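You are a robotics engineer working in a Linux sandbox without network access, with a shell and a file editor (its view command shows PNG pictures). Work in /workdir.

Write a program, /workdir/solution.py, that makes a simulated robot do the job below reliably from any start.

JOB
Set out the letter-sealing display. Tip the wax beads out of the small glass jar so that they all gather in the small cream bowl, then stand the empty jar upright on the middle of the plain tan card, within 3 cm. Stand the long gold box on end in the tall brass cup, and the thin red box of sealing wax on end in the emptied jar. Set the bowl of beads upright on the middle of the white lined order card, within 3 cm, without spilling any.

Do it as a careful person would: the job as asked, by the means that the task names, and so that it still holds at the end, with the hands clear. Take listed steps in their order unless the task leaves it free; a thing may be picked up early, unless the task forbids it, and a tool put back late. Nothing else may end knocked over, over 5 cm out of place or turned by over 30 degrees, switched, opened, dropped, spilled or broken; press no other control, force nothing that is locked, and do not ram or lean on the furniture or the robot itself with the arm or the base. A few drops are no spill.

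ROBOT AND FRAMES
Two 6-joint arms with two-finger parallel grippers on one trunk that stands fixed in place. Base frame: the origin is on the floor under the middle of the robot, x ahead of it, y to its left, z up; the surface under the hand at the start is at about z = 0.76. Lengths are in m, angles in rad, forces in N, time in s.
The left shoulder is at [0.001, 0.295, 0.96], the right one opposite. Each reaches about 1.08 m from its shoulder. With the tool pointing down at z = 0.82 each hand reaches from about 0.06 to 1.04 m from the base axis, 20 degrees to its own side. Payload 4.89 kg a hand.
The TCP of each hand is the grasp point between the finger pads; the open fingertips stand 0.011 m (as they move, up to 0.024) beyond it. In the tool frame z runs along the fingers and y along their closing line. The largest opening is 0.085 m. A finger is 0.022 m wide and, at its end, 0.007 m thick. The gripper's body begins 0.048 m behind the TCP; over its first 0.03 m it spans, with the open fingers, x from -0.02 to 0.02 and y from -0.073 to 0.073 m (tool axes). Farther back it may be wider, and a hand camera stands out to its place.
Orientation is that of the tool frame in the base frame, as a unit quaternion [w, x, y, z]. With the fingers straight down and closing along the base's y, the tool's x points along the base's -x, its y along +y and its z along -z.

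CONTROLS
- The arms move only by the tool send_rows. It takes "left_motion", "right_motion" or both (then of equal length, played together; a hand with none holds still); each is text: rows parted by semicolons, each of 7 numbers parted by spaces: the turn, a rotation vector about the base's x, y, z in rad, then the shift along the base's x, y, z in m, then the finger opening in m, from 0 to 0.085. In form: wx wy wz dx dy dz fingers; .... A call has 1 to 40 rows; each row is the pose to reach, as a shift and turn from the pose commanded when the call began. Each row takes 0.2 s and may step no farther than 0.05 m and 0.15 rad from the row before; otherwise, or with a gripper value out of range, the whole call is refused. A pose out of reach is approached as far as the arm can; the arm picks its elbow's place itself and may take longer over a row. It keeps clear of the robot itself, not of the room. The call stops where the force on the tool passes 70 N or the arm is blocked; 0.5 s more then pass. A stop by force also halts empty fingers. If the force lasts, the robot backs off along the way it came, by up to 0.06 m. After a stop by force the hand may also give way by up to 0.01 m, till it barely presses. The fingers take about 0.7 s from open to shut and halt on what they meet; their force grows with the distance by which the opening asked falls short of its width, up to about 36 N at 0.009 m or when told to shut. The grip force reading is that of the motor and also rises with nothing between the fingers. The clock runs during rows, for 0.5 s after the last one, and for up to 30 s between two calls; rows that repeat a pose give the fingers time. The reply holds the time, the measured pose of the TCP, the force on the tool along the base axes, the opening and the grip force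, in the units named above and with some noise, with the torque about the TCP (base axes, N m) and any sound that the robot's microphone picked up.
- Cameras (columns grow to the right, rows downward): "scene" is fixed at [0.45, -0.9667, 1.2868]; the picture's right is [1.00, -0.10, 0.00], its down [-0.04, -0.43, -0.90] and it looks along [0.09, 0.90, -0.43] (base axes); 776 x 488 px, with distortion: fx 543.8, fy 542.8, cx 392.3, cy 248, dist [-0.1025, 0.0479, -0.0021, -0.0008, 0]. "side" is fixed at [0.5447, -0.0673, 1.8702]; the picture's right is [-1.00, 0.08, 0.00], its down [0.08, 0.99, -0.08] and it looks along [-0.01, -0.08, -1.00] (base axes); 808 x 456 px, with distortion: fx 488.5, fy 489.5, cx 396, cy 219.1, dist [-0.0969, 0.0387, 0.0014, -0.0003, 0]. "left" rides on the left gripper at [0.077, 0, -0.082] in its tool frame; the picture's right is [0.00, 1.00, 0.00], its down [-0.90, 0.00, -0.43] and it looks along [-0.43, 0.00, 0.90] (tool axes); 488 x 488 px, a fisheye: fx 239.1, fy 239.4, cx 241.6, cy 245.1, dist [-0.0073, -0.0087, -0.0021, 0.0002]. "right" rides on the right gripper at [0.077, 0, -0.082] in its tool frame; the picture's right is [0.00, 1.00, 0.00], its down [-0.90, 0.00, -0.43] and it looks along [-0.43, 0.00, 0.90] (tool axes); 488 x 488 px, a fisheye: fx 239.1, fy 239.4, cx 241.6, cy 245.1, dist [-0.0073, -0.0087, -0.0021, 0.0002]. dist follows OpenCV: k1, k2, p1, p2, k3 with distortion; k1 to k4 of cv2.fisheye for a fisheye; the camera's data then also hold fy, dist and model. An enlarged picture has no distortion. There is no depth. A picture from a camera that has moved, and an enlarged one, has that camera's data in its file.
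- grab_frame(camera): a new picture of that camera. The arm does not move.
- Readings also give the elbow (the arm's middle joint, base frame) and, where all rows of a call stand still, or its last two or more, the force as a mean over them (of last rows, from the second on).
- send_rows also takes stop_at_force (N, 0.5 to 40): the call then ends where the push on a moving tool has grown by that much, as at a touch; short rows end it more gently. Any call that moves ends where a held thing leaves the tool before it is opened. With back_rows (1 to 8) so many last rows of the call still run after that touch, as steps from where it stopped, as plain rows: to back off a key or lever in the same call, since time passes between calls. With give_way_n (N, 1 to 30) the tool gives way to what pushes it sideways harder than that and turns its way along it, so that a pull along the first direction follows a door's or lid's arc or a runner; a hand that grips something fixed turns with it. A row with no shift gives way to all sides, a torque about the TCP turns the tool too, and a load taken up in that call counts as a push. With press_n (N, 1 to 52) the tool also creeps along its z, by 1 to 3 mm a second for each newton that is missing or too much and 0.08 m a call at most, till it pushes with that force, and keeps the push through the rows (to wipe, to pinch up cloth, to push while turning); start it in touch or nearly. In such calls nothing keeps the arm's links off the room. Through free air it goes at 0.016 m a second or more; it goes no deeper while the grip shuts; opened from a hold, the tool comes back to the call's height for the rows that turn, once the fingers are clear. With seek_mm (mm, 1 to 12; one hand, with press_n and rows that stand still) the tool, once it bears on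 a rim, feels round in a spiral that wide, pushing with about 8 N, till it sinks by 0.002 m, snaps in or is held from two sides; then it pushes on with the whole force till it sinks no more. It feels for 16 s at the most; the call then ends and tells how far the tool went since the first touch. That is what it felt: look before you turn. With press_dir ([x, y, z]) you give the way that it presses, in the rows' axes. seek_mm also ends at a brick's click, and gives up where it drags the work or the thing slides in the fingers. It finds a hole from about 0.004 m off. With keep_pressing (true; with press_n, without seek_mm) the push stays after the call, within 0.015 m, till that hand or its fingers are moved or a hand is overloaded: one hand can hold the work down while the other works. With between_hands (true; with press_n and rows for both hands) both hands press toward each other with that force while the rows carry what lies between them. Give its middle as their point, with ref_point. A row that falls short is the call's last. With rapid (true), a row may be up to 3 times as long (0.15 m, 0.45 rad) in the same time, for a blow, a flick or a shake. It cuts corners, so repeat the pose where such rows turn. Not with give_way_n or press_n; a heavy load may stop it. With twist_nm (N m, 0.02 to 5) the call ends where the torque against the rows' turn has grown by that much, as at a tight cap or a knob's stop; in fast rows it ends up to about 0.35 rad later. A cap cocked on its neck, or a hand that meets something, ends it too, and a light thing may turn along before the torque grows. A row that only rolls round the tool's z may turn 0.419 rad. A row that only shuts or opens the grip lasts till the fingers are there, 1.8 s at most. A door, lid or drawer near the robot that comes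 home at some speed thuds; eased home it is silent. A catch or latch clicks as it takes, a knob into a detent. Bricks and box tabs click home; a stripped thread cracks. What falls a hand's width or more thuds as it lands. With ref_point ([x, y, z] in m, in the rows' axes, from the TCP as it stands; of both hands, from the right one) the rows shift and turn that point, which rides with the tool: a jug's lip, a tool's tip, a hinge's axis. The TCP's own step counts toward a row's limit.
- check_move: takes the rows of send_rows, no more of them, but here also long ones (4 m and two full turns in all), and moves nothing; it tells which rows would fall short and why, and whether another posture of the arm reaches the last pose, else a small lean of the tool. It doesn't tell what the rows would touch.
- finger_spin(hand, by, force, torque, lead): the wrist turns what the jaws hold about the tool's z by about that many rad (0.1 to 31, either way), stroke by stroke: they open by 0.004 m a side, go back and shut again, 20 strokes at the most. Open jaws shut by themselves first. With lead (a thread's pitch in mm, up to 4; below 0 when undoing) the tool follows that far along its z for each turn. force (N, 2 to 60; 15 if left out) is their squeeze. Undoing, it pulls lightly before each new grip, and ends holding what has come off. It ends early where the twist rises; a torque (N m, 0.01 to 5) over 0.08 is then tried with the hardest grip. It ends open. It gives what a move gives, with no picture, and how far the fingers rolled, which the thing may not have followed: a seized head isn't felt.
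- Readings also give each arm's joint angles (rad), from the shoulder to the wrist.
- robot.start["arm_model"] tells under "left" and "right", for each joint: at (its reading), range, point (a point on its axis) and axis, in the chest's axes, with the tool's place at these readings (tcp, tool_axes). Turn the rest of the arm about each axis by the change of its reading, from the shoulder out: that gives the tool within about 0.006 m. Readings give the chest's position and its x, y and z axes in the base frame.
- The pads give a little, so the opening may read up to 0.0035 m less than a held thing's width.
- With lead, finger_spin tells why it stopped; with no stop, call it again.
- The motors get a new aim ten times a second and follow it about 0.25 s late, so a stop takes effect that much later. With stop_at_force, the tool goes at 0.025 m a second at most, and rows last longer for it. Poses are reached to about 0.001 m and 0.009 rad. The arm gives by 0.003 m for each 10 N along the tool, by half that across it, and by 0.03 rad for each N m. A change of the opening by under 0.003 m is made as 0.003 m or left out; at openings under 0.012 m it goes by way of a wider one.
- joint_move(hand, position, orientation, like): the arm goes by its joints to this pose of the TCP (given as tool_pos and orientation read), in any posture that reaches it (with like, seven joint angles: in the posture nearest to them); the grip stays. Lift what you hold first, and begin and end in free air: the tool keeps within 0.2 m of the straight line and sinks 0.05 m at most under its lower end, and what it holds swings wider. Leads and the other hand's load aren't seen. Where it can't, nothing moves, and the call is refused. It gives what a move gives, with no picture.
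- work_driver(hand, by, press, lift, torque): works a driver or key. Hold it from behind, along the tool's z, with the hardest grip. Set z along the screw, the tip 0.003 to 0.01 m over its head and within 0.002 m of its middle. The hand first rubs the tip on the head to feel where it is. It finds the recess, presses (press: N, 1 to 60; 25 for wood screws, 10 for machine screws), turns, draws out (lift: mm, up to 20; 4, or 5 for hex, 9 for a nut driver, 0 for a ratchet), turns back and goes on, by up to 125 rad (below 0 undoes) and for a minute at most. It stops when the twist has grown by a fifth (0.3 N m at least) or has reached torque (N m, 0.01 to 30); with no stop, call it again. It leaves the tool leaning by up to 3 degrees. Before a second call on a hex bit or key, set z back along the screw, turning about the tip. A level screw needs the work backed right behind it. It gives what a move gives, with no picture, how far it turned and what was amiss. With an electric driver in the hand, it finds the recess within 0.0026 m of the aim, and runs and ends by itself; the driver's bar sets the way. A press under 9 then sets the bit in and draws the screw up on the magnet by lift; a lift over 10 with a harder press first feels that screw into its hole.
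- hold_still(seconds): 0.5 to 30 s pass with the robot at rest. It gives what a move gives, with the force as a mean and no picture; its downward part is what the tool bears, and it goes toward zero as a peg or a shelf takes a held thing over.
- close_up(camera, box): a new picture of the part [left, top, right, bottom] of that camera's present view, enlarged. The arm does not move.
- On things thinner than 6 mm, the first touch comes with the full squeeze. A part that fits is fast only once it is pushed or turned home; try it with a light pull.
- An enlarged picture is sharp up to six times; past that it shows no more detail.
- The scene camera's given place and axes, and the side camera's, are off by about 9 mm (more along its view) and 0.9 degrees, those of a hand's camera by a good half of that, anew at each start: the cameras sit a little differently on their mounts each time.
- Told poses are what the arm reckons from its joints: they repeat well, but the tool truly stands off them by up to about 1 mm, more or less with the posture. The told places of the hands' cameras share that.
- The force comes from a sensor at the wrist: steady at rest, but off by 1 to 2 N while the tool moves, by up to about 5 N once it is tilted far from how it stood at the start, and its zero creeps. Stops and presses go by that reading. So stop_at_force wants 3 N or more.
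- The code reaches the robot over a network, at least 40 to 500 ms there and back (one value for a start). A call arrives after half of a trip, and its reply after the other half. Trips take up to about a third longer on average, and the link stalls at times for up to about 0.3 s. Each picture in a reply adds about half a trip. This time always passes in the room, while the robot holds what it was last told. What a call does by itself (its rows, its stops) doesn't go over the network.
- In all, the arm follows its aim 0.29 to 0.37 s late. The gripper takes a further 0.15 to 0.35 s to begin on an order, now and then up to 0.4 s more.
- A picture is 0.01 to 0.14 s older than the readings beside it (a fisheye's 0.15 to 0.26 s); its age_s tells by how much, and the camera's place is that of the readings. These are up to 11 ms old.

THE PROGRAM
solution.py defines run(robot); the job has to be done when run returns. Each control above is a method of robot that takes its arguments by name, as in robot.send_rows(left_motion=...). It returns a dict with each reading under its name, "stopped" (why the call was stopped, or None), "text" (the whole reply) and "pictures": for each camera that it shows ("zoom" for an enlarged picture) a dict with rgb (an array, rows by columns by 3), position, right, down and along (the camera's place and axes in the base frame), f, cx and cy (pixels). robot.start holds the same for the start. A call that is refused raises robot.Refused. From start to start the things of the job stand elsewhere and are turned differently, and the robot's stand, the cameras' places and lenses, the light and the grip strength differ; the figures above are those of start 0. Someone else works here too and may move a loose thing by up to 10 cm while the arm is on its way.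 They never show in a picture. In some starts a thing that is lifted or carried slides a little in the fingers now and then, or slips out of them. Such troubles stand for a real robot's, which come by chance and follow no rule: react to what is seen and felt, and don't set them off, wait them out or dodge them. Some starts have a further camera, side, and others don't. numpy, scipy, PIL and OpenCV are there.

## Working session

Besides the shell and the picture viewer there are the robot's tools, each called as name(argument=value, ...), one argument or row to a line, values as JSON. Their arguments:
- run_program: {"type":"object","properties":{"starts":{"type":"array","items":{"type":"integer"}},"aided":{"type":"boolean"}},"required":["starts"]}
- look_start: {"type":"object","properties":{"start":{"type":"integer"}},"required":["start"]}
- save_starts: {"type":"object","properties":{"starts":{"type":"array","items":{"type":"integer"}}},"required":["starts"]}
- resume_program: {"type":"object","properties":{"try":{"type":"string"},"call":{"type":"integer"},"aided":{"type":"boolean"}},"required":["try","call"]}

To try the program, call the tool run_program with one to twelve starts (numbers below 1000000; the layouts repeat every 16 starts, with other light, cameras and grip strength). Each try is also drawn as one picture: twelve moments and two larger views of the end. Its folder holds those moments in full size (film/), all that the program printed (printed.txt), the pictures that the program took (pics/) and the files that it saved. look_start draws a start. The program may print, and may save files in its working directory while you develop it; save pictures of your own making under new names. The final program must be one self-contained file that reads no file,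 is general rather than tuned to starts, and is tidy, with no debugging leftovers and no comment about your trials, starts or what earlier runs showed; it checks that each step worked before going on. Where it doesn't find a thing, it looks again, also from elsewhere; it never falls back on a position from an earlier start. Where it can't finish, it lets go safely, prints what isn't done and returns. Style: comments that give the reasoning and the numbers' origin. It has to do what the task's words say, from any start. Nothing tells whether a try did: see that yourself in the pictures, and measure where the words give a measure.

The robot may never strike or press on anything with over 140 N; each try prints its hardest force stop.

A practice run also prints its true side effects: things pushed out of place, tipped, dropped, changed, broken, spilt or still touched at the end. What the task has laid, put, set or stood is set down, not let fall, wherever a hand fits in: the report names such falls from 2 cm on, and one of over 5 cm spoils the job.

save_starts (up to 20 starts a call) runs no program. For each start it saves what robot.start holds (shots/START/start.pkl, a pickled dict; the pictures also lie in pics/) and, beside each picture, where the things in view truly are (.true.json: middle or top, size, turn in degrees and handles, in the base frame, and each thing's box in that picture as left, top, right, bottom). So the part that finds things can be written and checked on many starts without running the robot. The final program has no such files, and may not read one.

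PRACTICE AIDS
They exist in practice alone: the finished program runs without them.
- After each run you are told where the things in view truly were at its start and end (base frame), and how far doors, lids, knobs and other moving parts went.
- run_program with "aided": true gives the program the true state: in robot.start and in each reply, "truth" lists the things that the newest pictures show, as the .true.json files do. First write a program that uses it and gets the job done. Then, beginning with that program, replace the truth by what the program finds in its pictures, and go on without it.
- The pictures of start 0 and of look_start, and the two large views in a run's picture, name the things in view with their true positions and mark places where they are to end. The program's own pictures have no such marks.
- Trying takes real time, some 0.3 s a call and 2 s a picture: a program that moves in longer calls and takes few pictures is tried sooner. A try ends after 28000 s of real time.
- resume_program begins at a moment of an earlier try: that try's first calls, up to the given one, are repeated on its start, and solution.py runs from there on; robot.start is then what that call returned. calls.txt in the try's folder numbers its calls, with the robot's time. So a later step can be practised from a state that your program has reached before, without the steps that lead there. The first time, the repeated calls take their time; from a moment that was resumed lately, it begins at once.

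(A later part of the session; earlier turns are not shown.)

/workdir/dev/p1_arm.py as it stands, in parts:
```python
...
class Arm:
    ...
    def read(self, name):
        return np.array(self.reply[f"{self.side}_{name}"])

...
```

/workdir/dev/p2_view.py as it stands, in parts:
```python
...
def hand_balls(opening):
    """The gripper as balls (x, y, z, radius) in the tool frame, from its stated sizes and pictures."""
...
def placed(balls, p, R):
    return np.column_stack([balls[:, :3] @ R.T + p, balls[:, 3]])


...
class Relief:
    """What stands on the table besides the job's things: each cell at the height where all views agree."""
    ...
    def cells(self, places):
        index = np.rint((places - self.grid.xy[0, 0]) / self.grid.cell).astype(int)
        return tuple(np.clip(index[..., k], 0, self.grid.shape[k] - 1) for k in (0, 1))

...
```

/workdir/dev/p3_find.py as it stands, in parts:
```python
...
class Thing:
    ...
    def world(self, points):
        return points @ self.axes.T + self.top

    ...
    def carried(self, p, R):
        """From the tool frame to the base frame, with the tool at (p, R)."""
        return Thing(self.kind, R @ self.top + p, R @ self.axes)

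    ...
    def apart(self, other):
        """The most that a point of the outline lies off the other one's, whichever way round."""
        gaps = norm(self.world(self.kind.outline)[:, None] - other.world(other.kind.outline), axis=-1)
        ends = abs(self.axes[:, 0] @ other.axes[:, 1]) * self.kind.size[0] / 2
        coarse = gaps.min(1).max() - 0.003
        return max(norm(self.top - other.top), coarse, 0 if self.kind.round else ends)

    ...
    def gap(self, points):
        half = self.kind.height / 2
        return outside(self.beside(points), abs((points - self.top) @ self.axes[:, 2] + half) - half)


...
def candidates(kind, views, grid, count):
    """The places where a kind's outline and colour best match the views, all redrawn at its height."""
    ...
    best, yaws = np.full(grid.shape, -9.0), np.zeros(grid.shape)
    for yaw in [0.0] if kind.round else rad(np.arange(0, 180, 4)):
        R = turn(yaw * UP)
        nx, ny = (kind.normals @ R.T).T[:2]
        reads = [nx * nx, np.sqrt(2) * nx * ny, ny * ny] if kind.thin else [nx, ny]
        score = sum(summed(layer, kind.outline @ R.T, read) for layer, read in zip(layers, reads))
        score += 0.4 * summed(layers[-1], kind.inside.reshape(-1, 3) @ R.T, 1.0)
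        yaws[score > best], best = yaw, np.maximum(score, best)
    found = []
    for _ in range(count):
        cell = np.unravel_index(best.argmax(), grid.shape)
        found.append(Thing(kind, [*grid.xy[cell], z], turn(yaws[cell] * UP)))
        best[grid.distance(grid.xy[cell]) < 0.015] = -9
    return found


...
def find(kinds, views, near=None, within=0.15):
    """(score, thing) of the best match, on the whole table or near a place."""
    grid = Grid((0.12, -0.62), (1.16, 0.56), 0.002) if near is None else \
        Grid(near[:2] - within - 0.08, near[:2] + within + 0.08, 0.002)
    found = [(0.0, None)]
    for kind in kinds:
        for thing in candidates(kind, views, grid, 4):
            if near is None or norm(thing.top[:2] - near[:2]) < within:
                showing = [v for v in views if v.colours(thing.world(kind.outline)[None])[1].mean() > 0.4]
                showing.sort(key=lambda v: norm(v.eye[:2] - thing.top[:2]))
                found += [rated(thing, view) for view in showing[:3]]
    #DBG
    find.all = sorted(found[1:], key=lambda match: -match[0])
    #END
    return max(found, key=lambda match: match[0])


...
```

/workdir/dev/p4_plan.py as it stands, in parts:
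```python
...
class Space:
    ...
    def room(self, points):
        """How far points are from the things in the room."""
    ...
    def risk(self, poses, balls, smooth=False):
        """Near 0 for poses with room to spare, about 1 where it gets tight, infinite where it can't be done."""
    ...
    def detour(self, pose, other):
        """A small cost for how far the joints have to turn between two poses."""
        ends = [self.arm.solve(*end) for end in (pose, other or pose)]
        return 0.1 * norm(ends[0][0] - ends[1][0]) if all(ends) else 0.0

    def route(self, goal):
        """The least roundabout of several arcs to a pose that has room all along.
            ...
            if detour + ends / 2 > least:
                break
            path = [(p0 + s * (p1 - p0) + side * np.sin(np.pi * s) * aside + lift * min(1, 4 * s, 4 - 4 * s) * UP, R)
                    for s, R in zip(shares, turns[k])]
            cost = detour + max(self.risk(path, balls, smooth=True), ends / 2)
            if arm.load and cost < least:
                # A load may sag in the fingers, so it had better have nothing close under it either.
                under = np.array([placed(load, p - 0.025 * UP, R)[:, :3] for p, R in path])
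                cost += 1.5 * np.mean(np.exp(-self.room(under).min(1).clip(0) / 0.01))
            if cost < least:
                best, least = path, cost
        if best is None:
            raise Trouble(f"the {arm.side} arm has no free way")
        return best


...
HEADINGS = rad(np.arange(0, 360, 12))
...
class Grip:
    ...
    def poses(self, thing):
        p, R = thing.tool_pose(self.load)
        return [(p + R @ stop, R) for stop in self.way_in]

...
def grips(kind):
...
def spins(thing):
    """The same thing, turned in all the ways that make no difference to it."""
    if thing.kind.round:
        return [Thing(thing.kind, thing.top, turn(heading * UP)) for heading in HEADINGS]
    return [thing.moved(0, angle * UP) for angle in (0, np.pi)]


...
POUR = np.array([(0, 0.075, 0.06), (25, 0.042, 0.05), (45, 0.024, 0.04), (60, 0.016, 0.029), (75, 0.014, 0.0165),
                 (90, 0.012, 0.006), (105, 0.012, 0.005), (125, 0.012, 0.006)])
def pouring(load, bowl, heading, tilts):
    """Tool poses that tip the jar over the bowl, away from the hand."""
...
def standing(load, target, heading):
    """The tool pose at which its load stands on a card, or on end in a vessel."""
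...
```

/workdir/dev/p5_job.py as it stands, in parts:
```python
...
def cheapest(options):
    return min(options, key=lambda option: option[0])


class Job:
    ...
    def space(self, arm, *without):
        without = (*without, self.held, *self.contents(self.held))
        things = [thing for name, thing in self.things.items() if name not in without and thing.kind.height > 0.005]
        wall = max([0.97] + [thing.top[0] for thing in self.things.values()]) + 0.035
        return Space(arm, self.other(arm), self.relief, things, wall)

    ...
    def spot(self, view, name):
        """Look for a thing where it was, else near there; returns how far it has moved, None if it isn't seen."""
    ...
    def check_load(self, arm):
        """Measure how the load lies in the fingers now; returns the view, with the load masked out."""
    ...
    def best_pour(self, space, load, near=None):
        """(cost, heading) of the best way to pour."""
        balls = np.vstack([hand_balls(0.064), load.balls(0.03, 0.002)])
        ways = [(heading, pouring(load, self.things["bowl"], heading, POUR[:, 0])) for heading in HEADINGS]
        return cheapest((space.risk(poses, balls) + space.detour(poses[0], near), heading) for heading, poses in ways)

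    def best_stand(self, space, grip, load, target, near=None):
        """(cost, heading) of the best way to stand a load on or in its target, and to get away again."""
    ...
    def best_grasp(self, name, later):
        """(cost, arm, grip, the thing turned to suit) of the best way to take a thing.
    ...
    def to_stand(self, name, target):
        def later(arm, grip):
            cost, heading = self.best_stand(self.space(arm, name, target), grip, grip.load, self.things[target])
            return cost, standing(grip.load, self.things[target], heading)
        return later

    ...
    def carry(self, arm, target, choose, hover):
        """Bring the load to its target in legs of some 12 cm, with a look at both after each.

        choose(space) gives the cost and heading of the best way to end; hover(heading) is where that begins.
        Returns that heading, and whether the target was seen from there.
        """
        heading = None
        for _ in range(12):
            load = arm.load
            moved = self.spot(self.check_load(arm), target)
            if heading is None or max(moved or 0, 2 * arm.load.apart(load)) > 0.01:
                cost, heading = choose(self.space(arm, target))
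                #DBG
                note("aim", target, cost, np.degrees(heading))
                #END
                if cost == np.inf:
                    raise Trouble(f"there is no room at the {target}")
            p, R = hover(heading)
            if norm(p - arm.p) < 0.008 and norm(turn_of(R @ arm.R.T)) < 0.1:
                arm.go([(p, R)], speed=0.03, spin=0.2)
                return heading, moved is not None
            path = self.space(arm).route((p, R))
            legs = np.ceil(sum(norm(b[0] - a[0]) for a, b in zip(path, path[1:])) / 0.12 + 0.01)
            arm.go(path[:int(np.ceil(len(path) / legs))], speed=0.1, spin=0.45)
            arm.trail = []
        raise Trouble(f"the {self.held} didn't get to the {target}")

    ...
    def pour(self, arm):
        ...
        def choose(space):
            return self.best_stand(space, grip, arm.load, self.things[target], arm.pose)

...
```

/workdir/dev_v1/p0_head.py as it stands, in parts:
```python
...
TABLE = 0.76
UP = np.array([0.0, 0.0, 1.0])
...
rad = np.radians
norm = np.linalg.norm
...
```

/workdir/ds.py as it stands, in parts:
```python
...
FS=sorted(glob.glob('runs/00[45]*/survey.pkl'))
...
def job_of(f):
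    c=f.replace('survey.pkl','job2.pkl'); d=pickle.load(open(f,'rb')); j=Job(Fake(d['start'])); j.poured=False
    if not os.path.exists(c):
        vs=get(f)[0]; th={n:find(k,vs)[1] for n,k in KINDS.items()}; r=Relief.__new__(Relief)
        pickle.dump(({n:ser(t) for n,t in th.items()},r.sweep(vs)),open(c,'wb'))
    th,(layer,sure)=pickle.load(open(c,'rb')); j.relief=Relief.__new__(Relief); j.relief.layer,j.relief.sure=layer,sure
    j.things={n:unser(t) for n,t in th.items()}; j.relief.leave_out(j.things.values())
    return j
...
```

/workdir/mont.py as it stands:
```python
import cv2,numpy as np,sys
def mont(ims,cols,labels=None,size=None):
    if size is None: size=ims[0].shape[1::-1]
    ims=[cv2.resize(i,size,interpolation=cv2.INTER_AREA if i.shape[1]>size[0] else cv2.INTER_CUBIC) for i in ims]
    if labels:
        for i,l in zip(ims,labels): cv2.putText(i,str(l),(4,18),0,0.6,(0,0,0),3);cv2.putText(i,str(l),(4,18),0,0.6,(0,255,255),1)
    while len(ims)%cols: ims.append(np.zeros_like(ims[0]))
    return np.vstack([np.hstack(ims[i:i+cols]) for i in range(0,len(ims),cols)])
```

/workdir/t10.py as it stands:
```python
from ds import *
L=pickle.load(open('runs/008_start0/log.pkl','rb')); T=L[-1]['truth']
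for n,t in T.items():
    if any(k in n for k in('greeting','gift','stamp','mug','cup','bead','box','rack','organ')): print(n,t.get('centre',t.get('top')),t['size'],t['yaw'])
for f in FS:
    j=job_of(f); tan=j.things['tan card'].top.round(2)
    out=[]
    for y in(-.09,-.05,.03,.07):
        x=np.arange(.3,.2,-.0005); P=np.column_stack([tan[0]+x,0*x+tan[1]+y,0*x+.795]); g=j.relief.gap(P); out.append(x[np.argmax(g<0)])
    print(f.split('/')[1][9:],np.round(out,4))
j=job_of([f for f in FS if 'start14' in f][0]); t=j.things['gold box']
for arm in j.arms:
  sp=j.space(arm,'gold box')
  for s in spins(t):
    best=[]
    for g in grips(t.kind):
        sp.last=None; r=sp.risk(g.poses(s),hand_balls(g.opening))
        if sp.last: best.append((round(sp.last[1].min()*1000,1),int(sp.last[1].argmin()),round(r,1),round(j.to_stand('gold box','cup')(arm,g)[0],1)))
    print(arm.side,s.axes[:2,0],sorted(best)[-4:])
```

View /workdir/v/a.png

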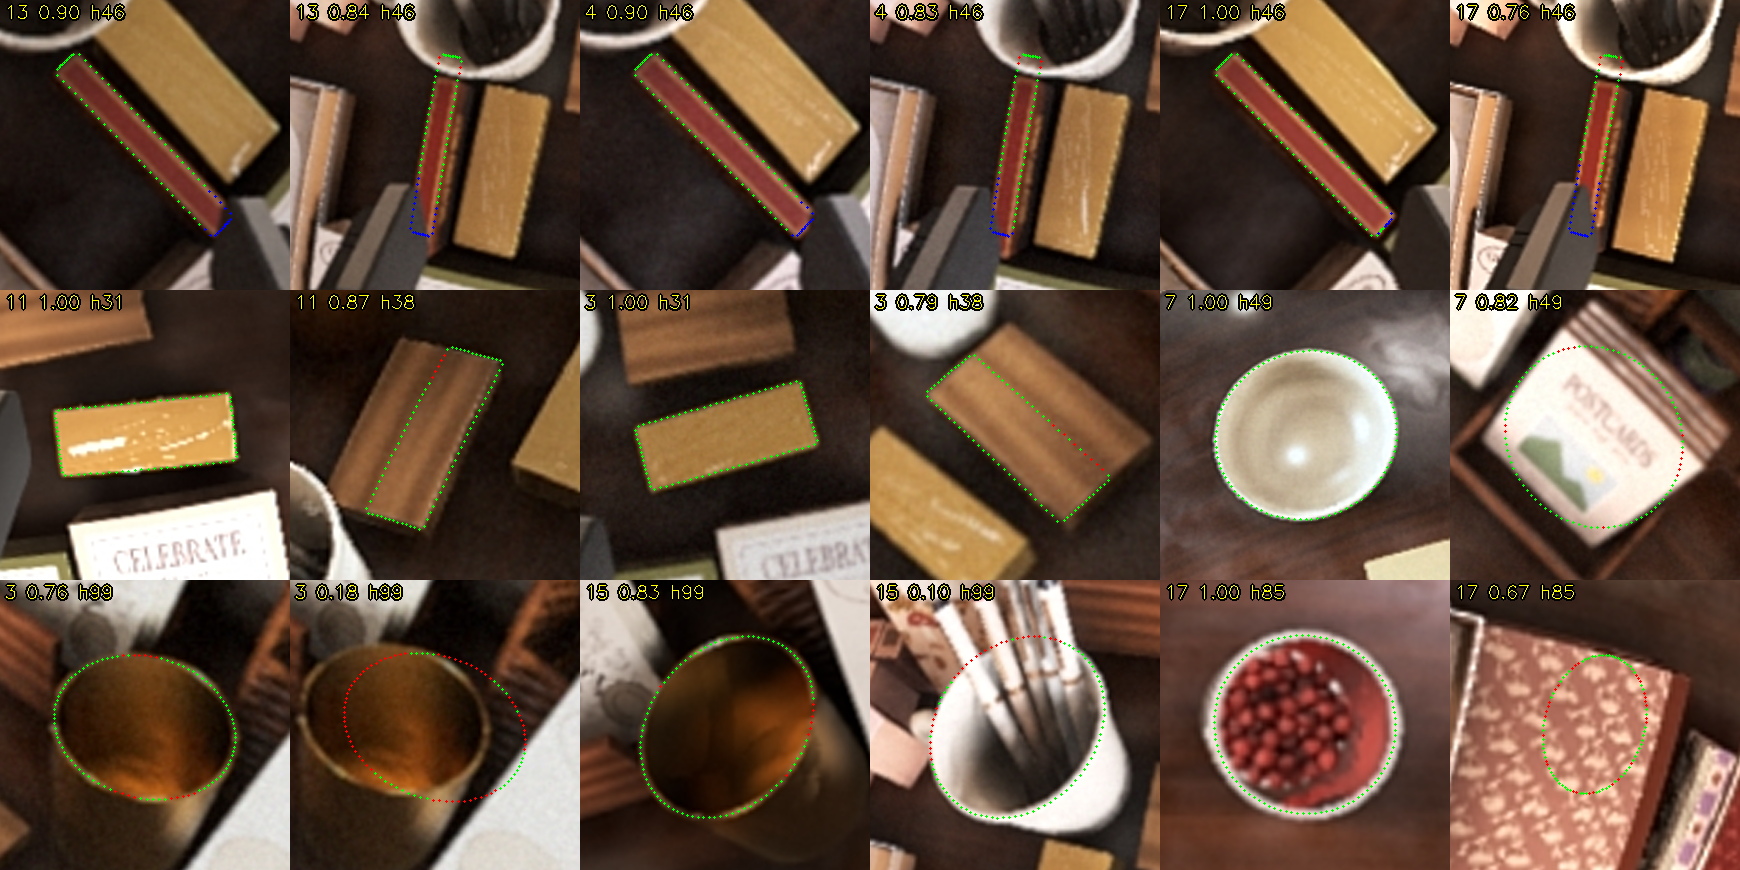

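```bash
cd /workdir && python - <<'E'
import re
def sub(f,a,b):
    s=open(f).read(); assert s.count(a)==1,(f,a,s.count(a)); open(f,'w').write(s.replace(a,b))
sub('dev/p3_find.py','''    found = [(0.0, None)]
    for kind in kinds:
        for thing in candidates(kind, views, grid, 4):
            if near''','''    found = []
    for kind in kinds:
        for thing in candidates(kind, views, grid, 4):
            found.append((0.0, thing))
            if near''')
sub('dev/p3_find.py','sorted(found[1:], key','sorted(found, key')
sub('dev/p4_plan.py','''                cost += 1.5 * np.mean(np.exp(-self.room(under).min(1).clip(0) / 0.01))''',
'''                steps = norm(np.diff([p0] + [p for p, _ in path], axis=0), axis=1)
                cost += 3 * steps @ np.exp(-self.room(under).min(1).clip(0) / 0.01)''')
sub('dev/p5_job.py','''        heading = None
        for _ in range(12):
            load = arm.load
            moved = self.spot(self.check_load(arm), target)
            if heading is None or max(moved or 0, 2 * arm.load.apart(load)) > 0.01:
                cost, heading = choose(self.space(arm, target))
''','''        heading, path = None, []
        for _ in range(12):
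            load = arm.load
            moved = self.spot(self.check_load(arm), target)
            if heading is None or max(moved or 0, 2 * arm.load.apart(load)) > 0.01:
                (cost, heading), path = choose(self.space(arm, target)), []
''')
sub('dev/p5_job.py','''            path = self.space(arm).route((p, R))
            legs = np.ceil(sum(norm(b[0] - a[0]) for a, b in zip(path, path[1:])) / 0.12 + 0.01)
            arm.go(path[:int(np.ceil(len(path) / legs))], speed=0.1, spin=0.45)
            arm.trail = []
''','''            path = path or self.space(arm).route((p, R))
            legs = np.ceil(sum(norm(b[0] - a[0]) for a, b in zip(path, path[1:])) / 0.12 + 0.01)
            count = int(np.ceil(len(path) / legs))
            arm.go(path[:count], speed=0.1, spin=0.45)
            arm.trail, path = [], path[count:]
''')
sub('dev/p5_job.py','''        """(cost, heading) of the best way to pour."""
        balls = np.vstack([hand_balls(0.064), load.balls(0.03, 0.002)])
        ways = [(heading, pouring(load, self.things["bowl"], heading, POUR[:, 0])) for heading in HEADINGS]
        return cheapest((space.risk(poses, balls) + space.detour(poses[0], near), heading) for heading, poses in ways)
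''','''        """(cost, heading) of the best way to pour; the shorter the full jar's way there, the better."""
        balls = np.vstack([hand_balls(0.064), load.balls(0.03, 0.002)])
        ways = [(heading, pouring(load, self.things["bowl"], heading, POUR[:, 0])) for heading in HEADINGS]
        return cheapest((space.risk(poses, balls) + space.detour(poses[0], near)
                         + 4 * norm(poses[0][0] - self.things["jar"].top), heading) for heading, poses in ways)
''')
E
cat > t17.py <<'E'
from ds import *
D=np.degrees
def prof(j,arm,path,bottom):
    z=np.array([arm.load.carried(*q).balls(.02,0)[:,2].min()-TABLE for q in path]); L=sum(norm(b[0]-a[0]) for a,b in zip([arm.pose]+path,path))
    return 'L%.0f z%.0f/%.0f'%(100*L,1000*z.mean(),1000*z.max())
for f in FS[int(sys.argv[1])::int(sys.argv[2])]:
    j=job_of(f); s=f.split('/')[1][9:].ljust(3); t0=time.time()
    for name,target in(('jar','tan card'),('bowl','order card')):
        c,arm,g,t=j.best_grasp(name,j.to_pour if name=='jar' else j.to_stand(name,target))
        s+=' |%s%s %.1f h%.0f'%(name[0],arm.side[0].upper(),c,D(np.arctan2(t.axes[1,0],t.axes[0,0])))
        p,R=g.poses(t)[-1]; arm.p,arm.R=p+.022*UP,R; arm.load=g.load; arm.opening=max(0,g.width-.01); j.held=name
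        def go(goal):
            global s
            try: s+=' '+prof(j,arm,j.space(arm).route(goal),0)
            except Trouble as e: s+=' NOWAY'
            arm.p,arm.R=goal
        if name=='jar':
            c,h=j.best_pour(j.space(arm,'bowl'),g.load,arm.pose); s+=' P%.1f h%.0f'%(c,D(h)); go(pouring(g.load,j.things['bowl'],h,[0])[0])
        c,h=j.best_stand(j.space(arm,target),g,g.load,j.things[target],arm.pose); s+=' S%.1f h%.0f'%(c,D(h))
        p,R=standing(g.load,j.things[target],h); go((p+.022*UP,R))
        j.things[name]=g.load.carried(p,R); j.held=arm.load=None
    print(s,'%.0fs'%(time.time()-t0),flush=True)
E
export OMP_NUM_THREADS=1; (python t17.py 0 2 > /tmp/a0 2>&1 &  python t17.py 1 2 > /tmp/a1 2>&1; wait); cat /tmp/a0 /tmp/a1
```

```text
0   |jR 0.9 h108 P0.4 h108 L5 z23/24 S0.5 h132 L45 z76/94 |bR 0.3 h-24 S0.2 h276 L62 z23/23 1s
3   |jR 1.1 h96 P0.5 h96 L7 z23/24 S0.5 h120 L43 z76/94 |bR 0.2 h-48 S0.2 h276 L60 z23/23 1s
11  |jR 1.7 h108 P1.1 h108 L21 z23/24 S0.5 h108 L23 z23/24 |bR 0.2 h-48 S0.1 h276 L39 z53/63 1s
14  |jR 1.2 h-132 P0.6 h168 L5 z23/24 S0.5 h300 L19 z23/24 |bR 0.2 h-60 S0.2 h264 L40 z52/63 1s
17  |jR 1.9 h120 P1.2 h96 L18 z23/24 S0.5 h108 L19 z23/24 |bR 0.2 h-132 S0.1 h192 L40 z53/63 1s
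5   |jL 2.1 h-168 P1.6 h84 L19 z23/24 S0.3 h108 L28 z23/24 |bR 0.2 h-72 S0.1 h252 L36 z37/43 1s
7   |jL 1.9 h180 P1.2 h96 L22 z23/24 S0.4 h120 L24 z23/24 |bR 0.2 h-48 S0.1 h276 L36 z37/43 1s
2   |jR 1.6 h108 P1.0 h108 L19 z23/24 S0.5 h132 L26 z23/24 |bR 0.2 h-36 S0.1 h276 L37 z37/43 1s
10  |jR 1.5 h120 P1.0 h84 L16 z23/24 S0.5 h132 L38 z76/94 |bR 0.2 h-84 S0.1 h264 L47 z52/63 1s
13  |jL 2.4 h0 P1.2 h0 L1 z23/24 S0.2 h12 L35 z23/24 |bR 0.2 h-72 S0.1 h264 L32 z52/63 1s
15  |jR 2.4 h156 P1.9 h156 L22 z23/24 S0.5 h132 L17 z23/24 |bR 0.2 h-60 S0.1 h252 L41 z53/63 1s
4   |jR 0.9 h120 P0.4 h108 L2 z23/24 S0.5 h96 L34 z38/44 |bR 0.2 h-36 S0.2 h276 L37 z52/63 1s
6   |jL 2.1 h168 P1.5 h72 L21 z23/24 S0.2 h96 L27 z23/24 |bR 0.2 h-72 S0.1 h252 L41 z37/43 1s
9   |jR 1.2 h108 P0.6 h108 L10 z23/24 S0.5 h120 L25 z23/24 |bR 0.2 h-72 S0.1 h252 L33 z37/43 1s
```

```bash
cd /workdir && cat > ed.py <<'E'
def sub(f,a,b):
    f='dev/'+f+'.py'; s=open(f).read(); assert s.count(a)==1,(f,a,s.count(a)); open(f,'w').write(s.replace(a,b))
E
python - <<'E'
from ed import sub
sub('p4_plan','''        # A vessel is carried low, so it rather goes round a thing than over it.
        arcs = sorted(((8 if upright else 1) * lift + abs(side) + 0.5 * k, lift, side, k)
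                      for lift in (0, 0.02, 0.04, 0.07, 0.11, 0.16) for k in range(len(turns))
                      for side in (0, -0.05, 0.05, -0.1, 0.1, -0.16, 0.16, -0.23, 0.23))
''','''        # A vessel is carried low, so it rather goes round a thing than over it, be that early or late on its way.
        bulges = [(side, peak) for side in (-0.05, 0.05, -0.1, 0.1, -0.16, 0.16, -0.23, 0.23)
                  for peak in ((0.5, 0.25, 0.75) if upright else (0.5,))]
        arcs = sorted(((10 if upright else 1) * lift + abs(side) + 0.5 * k, lift, side, peak, k)
                      for lift in (0, 0.02, 0.04, 0.07, 0.11, 0.16) for k in range(len(turns))
                      for side, peak in [(0, 0.5)] + bulges)
''')
sub('p4_plan','''        for detour, lift, side, k in arcs:
            if detour + ends / 2 > least:
                break
            path = [(p0 + s * (p1 - p0) + side * np.sin(np.pi * s) * aside + lift * min(1, 4 * s, 4 - 4 * s) * UP, R)
                    for s, R in zip(shares, turns[k])]
''','''        for detour, lift, side, peak, k in arcs:
            if detour + ends / 2 > least:
                break
            out = side * np.sin(np.interp(shares, (0, peak, 1), (0, np.pi / 2, np.pi)))
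            up = lift * np.interp(shares, (0, 0.25, 0.75, 1), (0, 1, 1, 0))
            places = p0 + np.column_stack([shares, out, up]) @ [p1 - p0, aside, UP]
            path = list(zip(places, turns[k]))
''')
sub('p4_plan','''                under = np.array([placed(load, p - 0.025 * UP, R)[:, :3] for p, R in path])
                steps = norm(np.diff([p0] + [p for p, _ in path], axis=0), axis=1)
''','''                under = np.array([placed(load, p - (0.012 if upright else 0.025) * UP, R)[:, :3] for p, R in path])
                steps = norm(np.diff(places, axis=0, prepend=[p0]), axis=1)
''')
E
export OMP_NUM_THREADS=1; (python t17.py 0 2 > /tmp/a0 2>&1 &  python t17.py 1 2 > /tmp/a1 2>&1; wait); cat /tmp/a0 /tmp/a1; python t10.py 2>&1 | tail -30
```

```text
0   |jR 0.9 h108 P0.4 h108 L5 z23/24 S0.5 h132 L42 z76/94 |bR 0.3 h-24 S0.2 h276 L63 z23/23 1s
3   |jR 1.1 h96 P0.5 h96 L7 z23/24 S0.5 h120 L40 z76/94 |bR 0.2 h-48 S0.2 h276 L61 z23/23 1s
11  |jR 1.7 h108 P1.1 h108 L21 z23/24 S0.5 h108 L24 z23/24 |bR 0.2 h-48 S0.1 h276 L38 z38/43 1s
14  |jR 1.2 h-132 P0.6 h168 L5 z23/24 S0.5 h300 L22 z23/24 |bR 0.2 h-60 S0.2 h264 L41 z37/43 1s
17  |jR 1.9 h120 P1.2 h96 L18 z23/24 S0.5 h108 L20 z23/24 |bR 0.2 h-132 S0.1 h192 L40 z38/43 1s
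5   |jL 2.1 h-168 P1.6 h84 L19 z23/24 S0.3 h108 L29 z23/24 |bR 0.2 h-72 S0.1 h252 L36 z37/43 1s
7   |jL 1.9 h180 P1.2 h96 L22 z23/24 S0.4 h120 L24 z23/24 |bR 0.2 h-48 S0.1 h276 L36 z37/43 1s
2   |jR 1.6 h108 P1.0 h108 L19 z23/24 S0.5 h132 L26 z23/24 |bR 0.2 h-36 S0.1 h276 L37 z37/43 1s
10  |jR 1.5 h120 P1.0 h84 L16 z23/24 S0.5 h132 L35 z53/64 |bR 0.2 h-84 S0.1 h264 L58 z37/43 1s
13  |jL 2.4 h0 P1.2 h0 L1 z23/24 S0.2 h12 L30 z23/24 |bR 0.2 h-72 S0.1 h264 L31 z37/43 1s
15  |jR 2.4 h156 P1.9 h156 L22 z23/24 S0.5 h132 L17 z23/24 |bR 0.2 h-60 S0.1 h252 L39 z38/43 1s
4   |jR 0.9 h120 P0.4 h108 L2 z23/24 S0.5 h96 L34 z38/44 |bR 0.2 h-36 S0.2 h276 L62 z23/23 1s
6   |jL 2.1 h168 P1.5 h72 L21 z23/24 S0.2 h96 L28 z23/24 |bR 0.2 h-72 S0.1 h252 L41 z37/43 1s
9   |jR 1.2 h108 P0.6 h108 L10 z23/24 S0.5 h120 L25 z23/24 |bR 0.2 h-72 S0.1 h252 L33 z37/43 1s
wax bead jar [0.549, 0.03, 0.803] [0.064, 0.064, 0.085] 34.0
gold sticker box [1.027, -0.079, 0.814] [0.038, 0.1, 0.031] 90.0
brass cup [1.022, -0.077, 0.81] [0.086, 0.086, 0.1] -90.0
sealing wax box [0.886, -0.027, 0.783] [0.014, 0.108, 0.046] 7.0
bead jar [0.549, 0.03, 0.765] [0.044, 0.044] 34.0
greeting card box [0.749, -0.048, 0.771] [0.114, 0.14, 0.022] -90.0
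self inking stamp [0.87, -0.18, 0.808] [0.07, 0.04, 0.072] -90.0
Traceback (most recent call last):
  File "/workdir/t10.py", line 4, in <module>
    if any(k in n for k in('greeting','gift','stamp','mug','cup','bead','box','rack','organ')): print(n,t.get('centre',t.get('top')),t['size'],t['yaw'])
                                                                                                                                     ~^^^^^^^^
KeyError: 'size'
```

```bash
cd /workdir && cat > t18.py <<'E'
from ds import *
import ds
f=[f for f in FS if 'start0/' in f][0]; j=job_of(f); name='jar'
c,arm,g,t=j.best_grasp(name,j.to_pour); arm.load=g.load; arm.opening=.054; j.held=name
arm.p,arm.R=pouring(g.load,j.things['bowl'],rad(108),[0])[0]
p,R=standing(g.load,j.things['tan card'],rad(132)); sp=j.space(arm); r0=sp.risk; print(arm.p,p)
def risk(poses,balls,smooth=False):
    sp.last=None; r=r0(poses,balls,smooth); P=np.array([q[0] for q in poses])
    if np.isfinite(r) or P[:,2].max()<.86: print('%.2f'%r,P[len(P)//4],P[len(P)//2],sp.last and ('%.2f %.4f %d/%d %.3f'%(sp.last[0],sp.last[1].min(),sp.last[1].argmin(),len(balls),sp.last[2])))
    return r
sp.risk=risk; sp.route((p+.022*UP,R))
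E
python t18.py | head -60
```

```text
[ 0.3706 -0.2718  0.836 ] [0.5517 0.0268 0.813 ]
0.25 [0.5517 0.0268 0.835 ] [0.5517 0.0268 0.835 ] 0.45 0.0230 112/120 0.167
0.13 [ 0.3706 -0.2718  0.836 ] [ 0.3706 -0.2718  0.836 ] 0.47 0.0190 104/120 0.140
inf [ 0.4234 -0.1847  0.8357] [ 0.4687 -0.1101  0.8355] 0.45 -0.0068 113/120 0.147
3.89 [ 0.466  -0.2105  0.8357] [ 0.5037 -0.1313  0.8355] 0.45 0.0006 78/120 0.157
inf [ 0.4574 -0.2053  0.8357] [ 0.5111 -0.1358  0.8355] 0.45 -0.0103 78/120 0.152
inf [ 0.448  -0.1996  0.8357] [ 0.5074 -0.1336  0.8355] 0.45 -0.0103 78/120 0.150
inf [ 0.3809 -0.1589  0.8357] [ 0.4337 -0.0888  0.8355] 0.45 -0.0259 112/120 0.135
inf [ 0.3895 -0.1641  0.8357] [ 0.4263 -0.0844  0.8355] 0.44 -0.0258 113/120 0.142
inf [ 0.3989 -0.1698  0.8357] [ 0.43   -0.0866  0.8355] 0.43 -0.0258 113/120 0.144
inf [ 0.5086 -0.2363  0.8357] [ 0.5387 -0.1525  0.8355] 0.45 -0.0157 78/120 0.165
inf [ 0.4913 -0.2258  0.8357] [ 0.5535 -0.1615  0.8355] 0.45 -0.0045 35/120 0.157
inf [ 0.4725 -0.2144  0.8357] [ 0.5462 -0.1571  0.8355] 0.45 -0.0036 74/120 0.154
inf [ 0.3383 -0.133   0.8357] [ 0.3987 -0.0676  0.8355] 0.37 -0.0259 112/120 0.106
inf [ 0.3556 -0.1435  0.8357] [ 0.3839 -0.0586  0.8355] 0.41 -0.0259 112/120 0.133
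inf [ 0.3744 -0.1549  0.8357] [ 0.3912 -0.0631  0.8355] 0.39 -0.0258 112/120 0.140
inf [ 0.5597 -0.2673  0.8357] [ 0.5808 -0.178   0.8355] 0.45 -0.0030 1/120 0.164
inf [ 0.532  -0.2505  0.8357] [ 0.6043 -0.1923  0.8355] 0.45 -0.0030 20/120 0.163
inf [ 0.5019 -0.2323  0.8357] [ 0.5927 -0.1853  0.8355] 0.45 -0.0055 66/120 0.158
inf [ 0.2872 -0.102   0.8357] [ 0.3566 -0.0421  0.8355] 0.25 -0.0259 118/120 0.070
inf [ 0.3149 -0.1189  0.8357] [ 0.3331 -0.0278  0.8355] 0.37 -0.0259 112/120 0.108
inf [ 0.345  -0.1371  0.8357] [ 0.3447 -0.0349  0.8355] 0.35 -0.0259 112/120 0.130
inf [ 0.4234 -0.1847  0.8557] [ 0.4687 -0.1101  0.8555] 0.45 -0.0068 113/120 0.148
inf [ 0.6193 -0.3035  0.8357] [ 0.6298 -0.2078  0.8355] 0.45 -0.0055 66/120 0.161
1.01 [ 0.5795 -0.2793  0.8357] [ 0.6637 -0.2283  0.8355] 0.45 0.0067 112/120 0.161
3.52 [ 0.5362 -0.2531  0.8357] [ 0.6469 -0.2182  0.8355] 0.45 -0.0015 89/120 0.158
inf [ 0.2275 -0.0659  0.8357] [ 0.3076 -0.0124  0.8355] 0.12 -0.0260 119/120 0.029
inf [ 0.2674 -0.0901  0.8357] [0.2737 0.0082 0.8355] 0.27 -0.0259 112/120 0.075
inf [ 0.3106 -0.1163  0.8357] [ 0.2905 -0.002   0.8355] 0.30 -0.0259 112/120 0.107
1.74 [ 0.466  -0.2105  0.8557] [ 0.5037 -0.1313  0.8555] 0.45 0.0091 78/120 0.158
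3.33 [ 0.4574 -0.2053  0.8557] [ 0.5111 -0.1358  0.8555] 0.45 0.0020 78/120 0.153
3.39 [ 0.448  -0.1996  0.8557] [ 0.5074 -0.1336  0.8555] 0.45 0.0020 78/120 0.151
inf [ 0.3809 -0.1589  0.8557] [ 0.4337 -0.0888  0.8555] 0.45 -0.0187 112/120 0.136
inf [ 0.3895 -0.1641  0.8557] [ 0.4263 -0.0844  0.8555] 0.44 -0.0171 112/120 0.142
inf [ 0.3989 -0.1698  0.8557] [ 0.43   -0.0866  0.8555] 0.43 -0.0138 112/120 0.144
4.27 [ 0.5086 -0.2363  0.8557] [ 0.5387 -0.1525  0.8555] 0.45 -0.0004 78/120 0.165
1.58 [ 0.4913 -0.2258  0.8557] [ 0.5535 -0.1615  0.8555] 0.45 0.0104 27/120 0.158
1.11 [ 0.4725 -0.2144  0.8557] [ 0.5462 -0.1571  0.8555] 0.45 0.0150 78/120 0.155
inf [ 0.3383 -0.133   0.8557] [ 0.3987 -0.0676  0.8555] 0.38 -0.0204 112/120 0.110
inf [ 0.3556 -0.1435  0.8557] [ 0.3839 -0.0586  0.8555] 0.41 -0.0194 112/120 0.135
inf [ 0.3744 -0.1549  0.8557] [ 0.3912 -0.0631  0.8555] 0.39 -0.0171 112/120 0.141
inf [ 0.5597 -0.2673  0.8557] [ 0.5808 -0.178   0.8555] 0.45 -0.0030 1/120 0.163
2.99 [ 0.532  -0.2505  0.8557] [ 0.6043 -0.1923  0.8555] 0.45 0.0000 20/120 0.163
3.85 [ 0.5019 -0.2323  0.8557] [ 0.5927 -0.1853  0.8555] 0.45 -0.0015 101/120 0.159
inf [ 0.2872 -0.102   0.8557] [ 0.3566 -0.0421  0.8555] 0.27 -0.0204 112/120 0.074
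inf [ 0.3149 -0.1189  0.8557] [ 0.3331 -0.0278  0.8555] 0.37 -0.0204 112/120 0.112
inf [ 0.345  -0.1371  0.8557] [ 0.3447 -0.0349  0.8555] 0.35 -0.0204 112/120 0.133
2.51 [ 0.4234 -0.1847  0.8757] [ 0.4687 -0.1101  0.8755] 0.45 -0.0005 113/120 0.148
inf [ 0.6193 -0.3035  0.8557] [ 0.6298 -0.2078  0.8555] 0.45 -0.0030 37/120 0.161
0.50 [ 0.5795 -0.2793  0.8557] [ 0.6637 -0.2283  0.8555] 0.45 0.0120 118/120 0.160
3.42 [ 0.5362 -0.2531  0.8557] [ 0.6469 -0.2182  0.8555] 0.45 -0.0015 97/120 0.157
inf [ 0.2275 -0.0659  0.8557] [ 0.3076 -0.0124  0.8555] 0.14 -0.0237 119/120 0.034
inf [ 0.2674 -0.0901  0.8557] [0.2737 0.0082 0.8555] 0.28 -0.0204 112/120 0.080
inf [ 0.3106 -0.1163  0.8557] [ 0.2905 -0.002   0.8555] 0.30 -0.0204 112/120 0.111
0.60 [ 0.466  -0.2105  0.8757] [ 0.5037 -0.1313  0.8755] 0.45 0.0216 112/120 0.159
0.80 [ 0.4574 -0.2053  0.8757] [ 0.5111 -0.1358  0.8755] 0.45 0.0159 112/120 0.154
0.87 [ 0.448  -0.1996  0.8757] [ 0.5074 -0.1336  0.8755] 0.45 0.0119 112/120 0.152
inf [ 0.4234 -0.1847  0.8357] [ 0.4687 -0.1101  0.8355] None
0.84 [ 0.5086 -0.2363  0.8757] [ 0.5387 -0.1525  0.8755] 0.45 0.0190 78/120 0.164
0.56 [ 0.4913 -0.2258  0.8757] [ 0.5535 -0.1615  0.8755] 0.45 0.0217 112/120 0.159Exception ignored on flushing sys.stdout:
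BrokenPipeError: [Errno 32] Broken pipe
```

```bash
cd /workdir && cat > t19.py <<'E'
from ds import *
ims=[];labs=[]
for st in sys.argv[1:]:
    f=[f for f in FS if 'start%s/'%st in f][0]; j=job_of(f); r=j.relief
    h=(r.flat<=0.003).sum(2)*0.005
    im=cv2.applyColorMap(np.clip(h/0.15*255,0,255).astype(np.uint8),cv2.COLORMAP_TURBO); im[h==0]=0
    for t in j.things.values():
        a,b=r.cells(t.world(t.kind.outline)[:,:2]); im[a,b]=255
    ims.append(cv2.resize(im[::-1,::-1],None,fx=1.3,fy=1.3,interpolation=cv2.INTER_NEAREST)); labs.append(st)
cv2.imwrite('v/a.png',mont(ims,3,labs))
E
python t19.py 0 3 14 10 4 6
```

```text
(no output)
```

View /workdir/v/a.png

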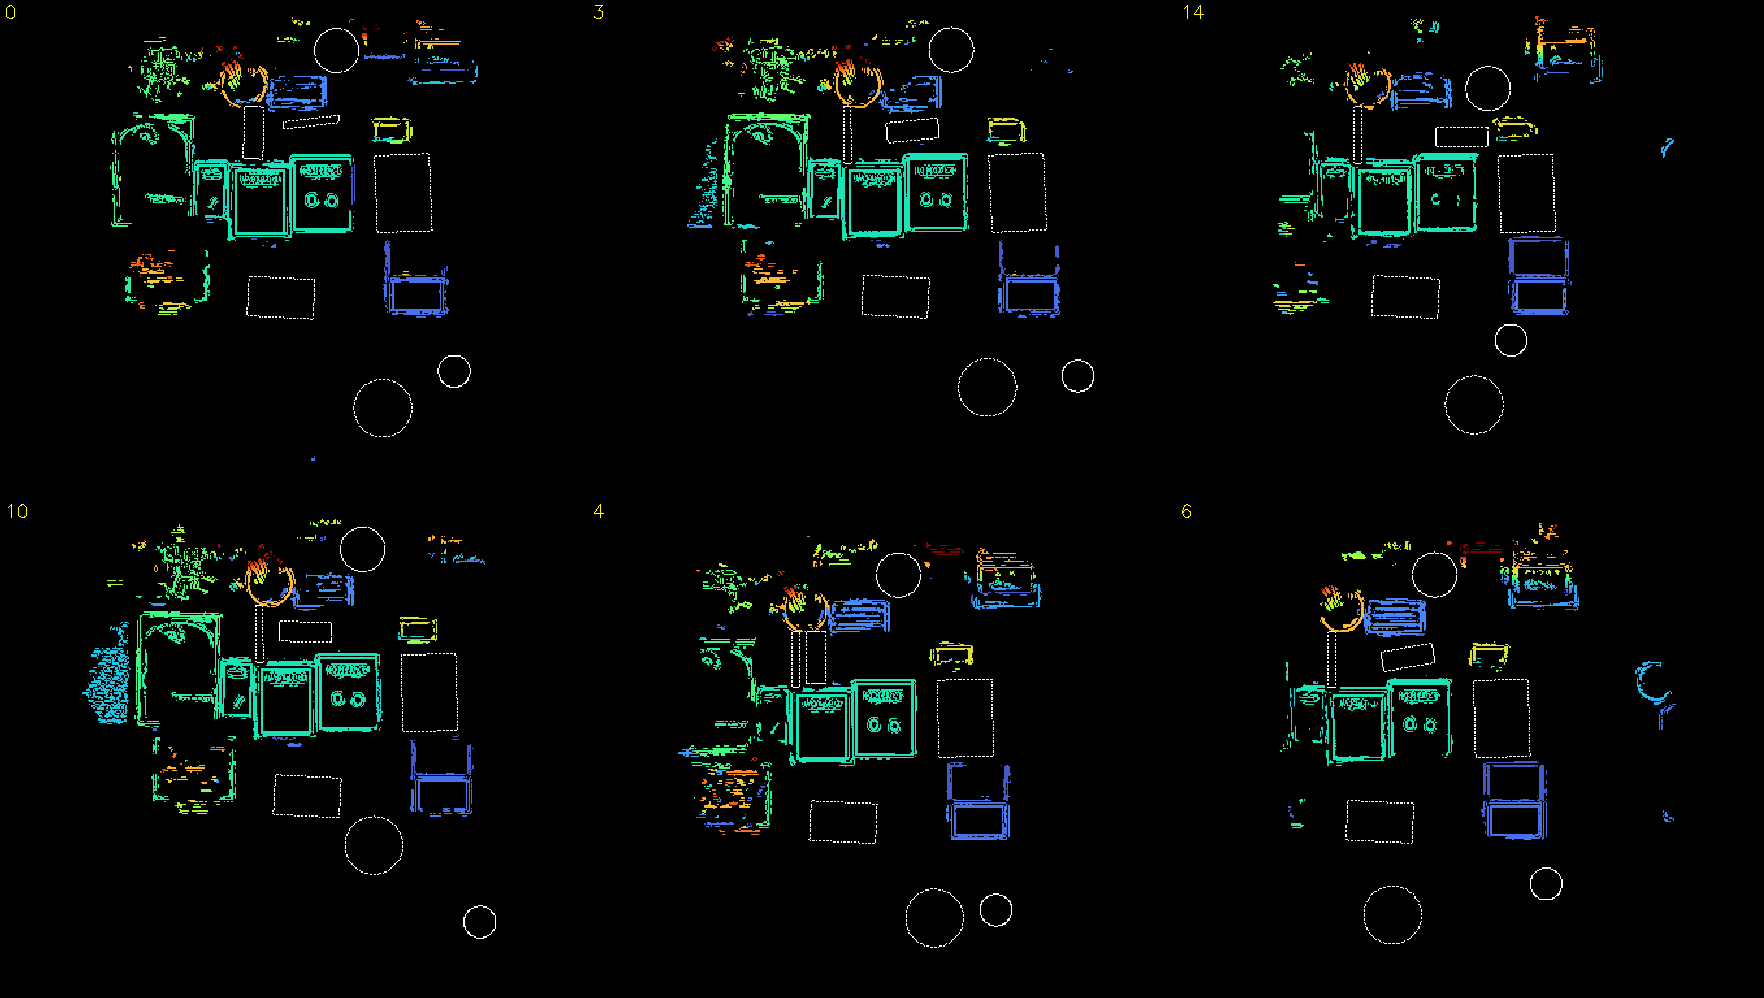

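```bash
cd /workdir && cat > t20.py <<'E'
from ds import *
for f in FS:
    j=job_of(f); r=j.relief; tan=j.things['tan card'].top
    h=(r.flat<=0.003).sum(2)*0.005; xy=r.grid.xy-tan[:2]
    free=(xy[...,0]<0.26)&(xy[...,1]<-0.175)&(xy[...,1]>-.45)|(xy[...,0]<0.1)&(xy[...,1]<0.11)&(xy[...,1]>-.45)
    m=(h>0.032)&free
    print(f.split('/')[1][9:],m.sum(),[(int(1000*x),int(1000*y),int(1000*z)) for (x,y),z in zip(xy[m],h[m])][:8])
E
python t20.py
```

```text
0 9 [(45, -244, 95), (45, -241, 95), (45, -239, 95), (45, -236, 95), (45, -234, 95), (50, -244, 95), (50, -241, 95), (50, -239, 95)]
2 0 []
3 4 [(43, -230, 100), (43, -228, 100), (43, -225, 100), (48, -230, 100)]
10 1 [(44, -228, 100)]
11 0 []
13 0 []
14 0 []
15 0 []
17 0 []
4 0 []
5 0 []
6 0 []
7 0 []
9 0 []
```

```bash
cd /workdir && cat > t21.py <<'E'
from ds import *
import pickle
out={}
for f in FS:
    j=job_of(f); out[f]=((j.relief.flat<=0.003).sum(2),j.things['tan card'].top)
if len(sys.argv)==1: pickle.dump(out,open('/tmp/rel.pkl','wb'))
else:
    old=pickle.load(open('/tmp/rel.pkl','rb'))
    for f in FS:
        h,tan=out[f]; m=old[f][0]!=h; xy=Relief.grid.xy-tan[:2]
        n,lab=cv2.connectedComponents(cv2.dilate(m.astype(np.uint8),np.ones((5,5))))
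        print(f.split('/')[1][9:],' '.join('(%.0f,%.0f h%.0f n%d)'%(*(100*xy[m&(lab==k)].mean(0)),old[f][0][m&(lab==k)].max()*.5,(m&(lab==k)).sum()) for k in range(1,n)))
E
python t21.py && python - <<'E'
from ed import sub
sub('p2_view','''        # Chance matches are single cells, or specks of under a square centimetre that stand all alone.
''','''        # Chance matches are single cells, or specks of about a square centimetre that stand far above all around.
''')
sub('p2_view','''        sure &= cv2.boxFilter(sure.astype(np.float32), -1, (25, 25), normalize=False) >= 24
''','''        company = [cv2.boxFilter(np.float32(sure & (layer > k - 10)), -1, (25, 25), normalize=False)
                   for k in range(len(self.heights))]
        sure &= np.take_along_axis(np.array(company), layer[None], 0)[0] >= 24
''')
E
python t21.py 1; python t20.py | head -4
```

```text
0 (-2,27 h12 n14) (5,-24 h10 n9) (48,15 h13 n3) (48,12 h14 n2) (49,-24 h9 n1)
2 (30,-21 h14 n8) (48,18 h13 n3) (48,11 h14 n1)
3 (4,-23 h10 n4) (48,-30 h12 n3) (49,-0 h9 n1) (50,4 h10 n9)
10 (4,-23 h10 n1) (9,17 h11 n14) (9,26 h11 n7) (48,17 h14 n7)
11 
13 (-1,25 h12 n9) (12,17 h13 n2) (46,5 h15 n1)
14 (6,20 h12 n9)
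15 (-2,17 h12 n9)
17 (-2,23 h12 n5) (34,21 h11 n8) (48,12 h14 n2)
4 (-2,23 h12 n8) (48,11 h14 n1) (48,28 h12 n4)
5 
6 
7 (47,15 h10 n1) (49,-32 h10 n4) (52,-20 h16 n2) (53,-23 h16 n3)
9 (4,19 h16 n9) (49,-16 h9 n9)
0 0 []
2 0 []
3 0 []
10 0 []
```

```bash
cd /workdir && python - <<'E'
from ed import sub
sub('p2_view','(layer > k - 10)','(3 * layer > k)')
sub('p2_view','that stand far above all around.','thrice as high as all around them.')
E
python t21.py 1; python t20.py | head -4; cat > t10.py <<'E'
from ds import *
for f in FS:
    j=job_of(f); tan=j.things['tan card'].top.round(2)
    out=[]
    for y in(-.12,-.09,-.05,-.03):
        x=np.arange(.275,.2,-.0005); P=np.column_stack([tan[0]+x,0*x+tan[1]+y,0*x+.795]); g=j.relief.gap(P); out.append(x[np.argmax(g<0)])
    for x in(.30,.32,.34):
        y=np.arange(-.14,-.22,-.0005); P=np.column_stack([0*y+tan[0]+x,y+tan[1],0*y+.82]); g=j.relief.gap(P); out.append(y[np.argmin(g>0.002)])
    print(f.split('/')[1][9:],np.round(out,4))
j=job_of([f for f in FS if 'start14' in f][0]); t=j.things['gold box']; print(t.top-j.things['tan card'].top,t.axes[:,0])
for arm in j.arms:
  sp=j.space(arm,'gold box')
  for s in spins(t):
    best=[]
    for g in grips(t.kind):
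        sp.last=None; r=sp.risk(g.poses(s),hand_balls(g.opening))
        if sp.last: best.append((round(float(sp.last[1].min())*1000,1),int(sp.last[1].argmin()),round(float(r),1),round(float(j.to_stand('gold box','cup')(arm,g)[0]),1)))
    print(arm.side,s.axes[:2,0],sorted(best)[-4:])
E
python t10.py
```

```text
0 (5,-24 h10 n9) (42,-25 h4 n5) (42,-34 h4 n1) (45,-37 h4 n2)
2 (20,-14 h5 n1) (48,11 h14 n1)
3 (4,-23 h10 n4) (48,-30 h12 n3) (49,-0 h9 n1) (49,-4 h6 n1) (50,4 h10 n9)
10 (4,-23 h10 n1)
11 
13 (-1,25 h12 n9)
14 (6,20 h12 n9)
15 (4,15 h6 n3)
17 (48,12 h14 n1)
4 (-2,23 h12 n8) (48,11 h14 n1)
5 (11,15 h6 n12)
6 (4,15 h6 n10)
7 
9 (49,-16 h9 n9)
0 0 []
2 0 []
3 0 []
10 0 []
0 [ 0.275   0.275   0.275   0.275  -0.2155 -0.1805 -0.1725]
2 [ 0.275   0.275   0.275   0.275  -0.1855 -0.1825 -0.14  ]
3 [ 0.2745  0.2745  0.2745  0.2745 -0.203  -0.1805 -0.178 ]
10 [ 0.275   0.2345  0.275   0.275  -0.14   -0.1805 -0.178 ]
11 [ 0.275   0.275   0.275   0.275  -0.1825 -0.1805 -0.14  ]
13 [ 0.275   0.275   0.275   0.275  -0.1825 -0.1655 -0.2055]
14 [ 0.2745  0.2745  0.2745  0.275  -0.2025 -0.1775 -0.1705]
15 [ 0.275   0.2345  0.275   0.275  -0.1755 -0.173  -0.2125]
17 [ 0.2725  0.2725  0.2725  0.2725 -0.1755 -0.168  -0.2175]
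4 [ 0.275   0.2345  0.275   0.275  -0.1755 -0.168  -0.14  ]
5 [ 0.275   0.275   0.275   0.275  -0.175  -0.175  -0.2105]
6 [ 0.2745  0.2725  0.2725  0.2745 -0.175  -0.175  -0.1805]
7 [ 0.2725  0.2725  0.2725  0.2725 -0.1875 -0.168  -0.1855]
9 [ 0.2745  0.2745  0.2745  0.2745 -0.14   -0.168  -0.1925]
[ 0.3083 -0.1077  0.03  ] [-0.0044  1.      0.    ]
right [-0.0044  1.    ] [(-13.3, 35, inf, 1.1), (-13.3, 35, inf, 1.1), (-11.7, 34, inf, 1.5), (-11.6, 34, inf, 1.0)]
right [ 0.0044 -1.    ] []
left [-0.0044  1.    ] []
left [ 0.0044 -1.    ] [(-5.5, 15, inf, 10.5), (-5.5, 15, inf, 11.6), (-5.5, 15, inf, 12.1), (-5.5, 26, inf, 0.3)]
```

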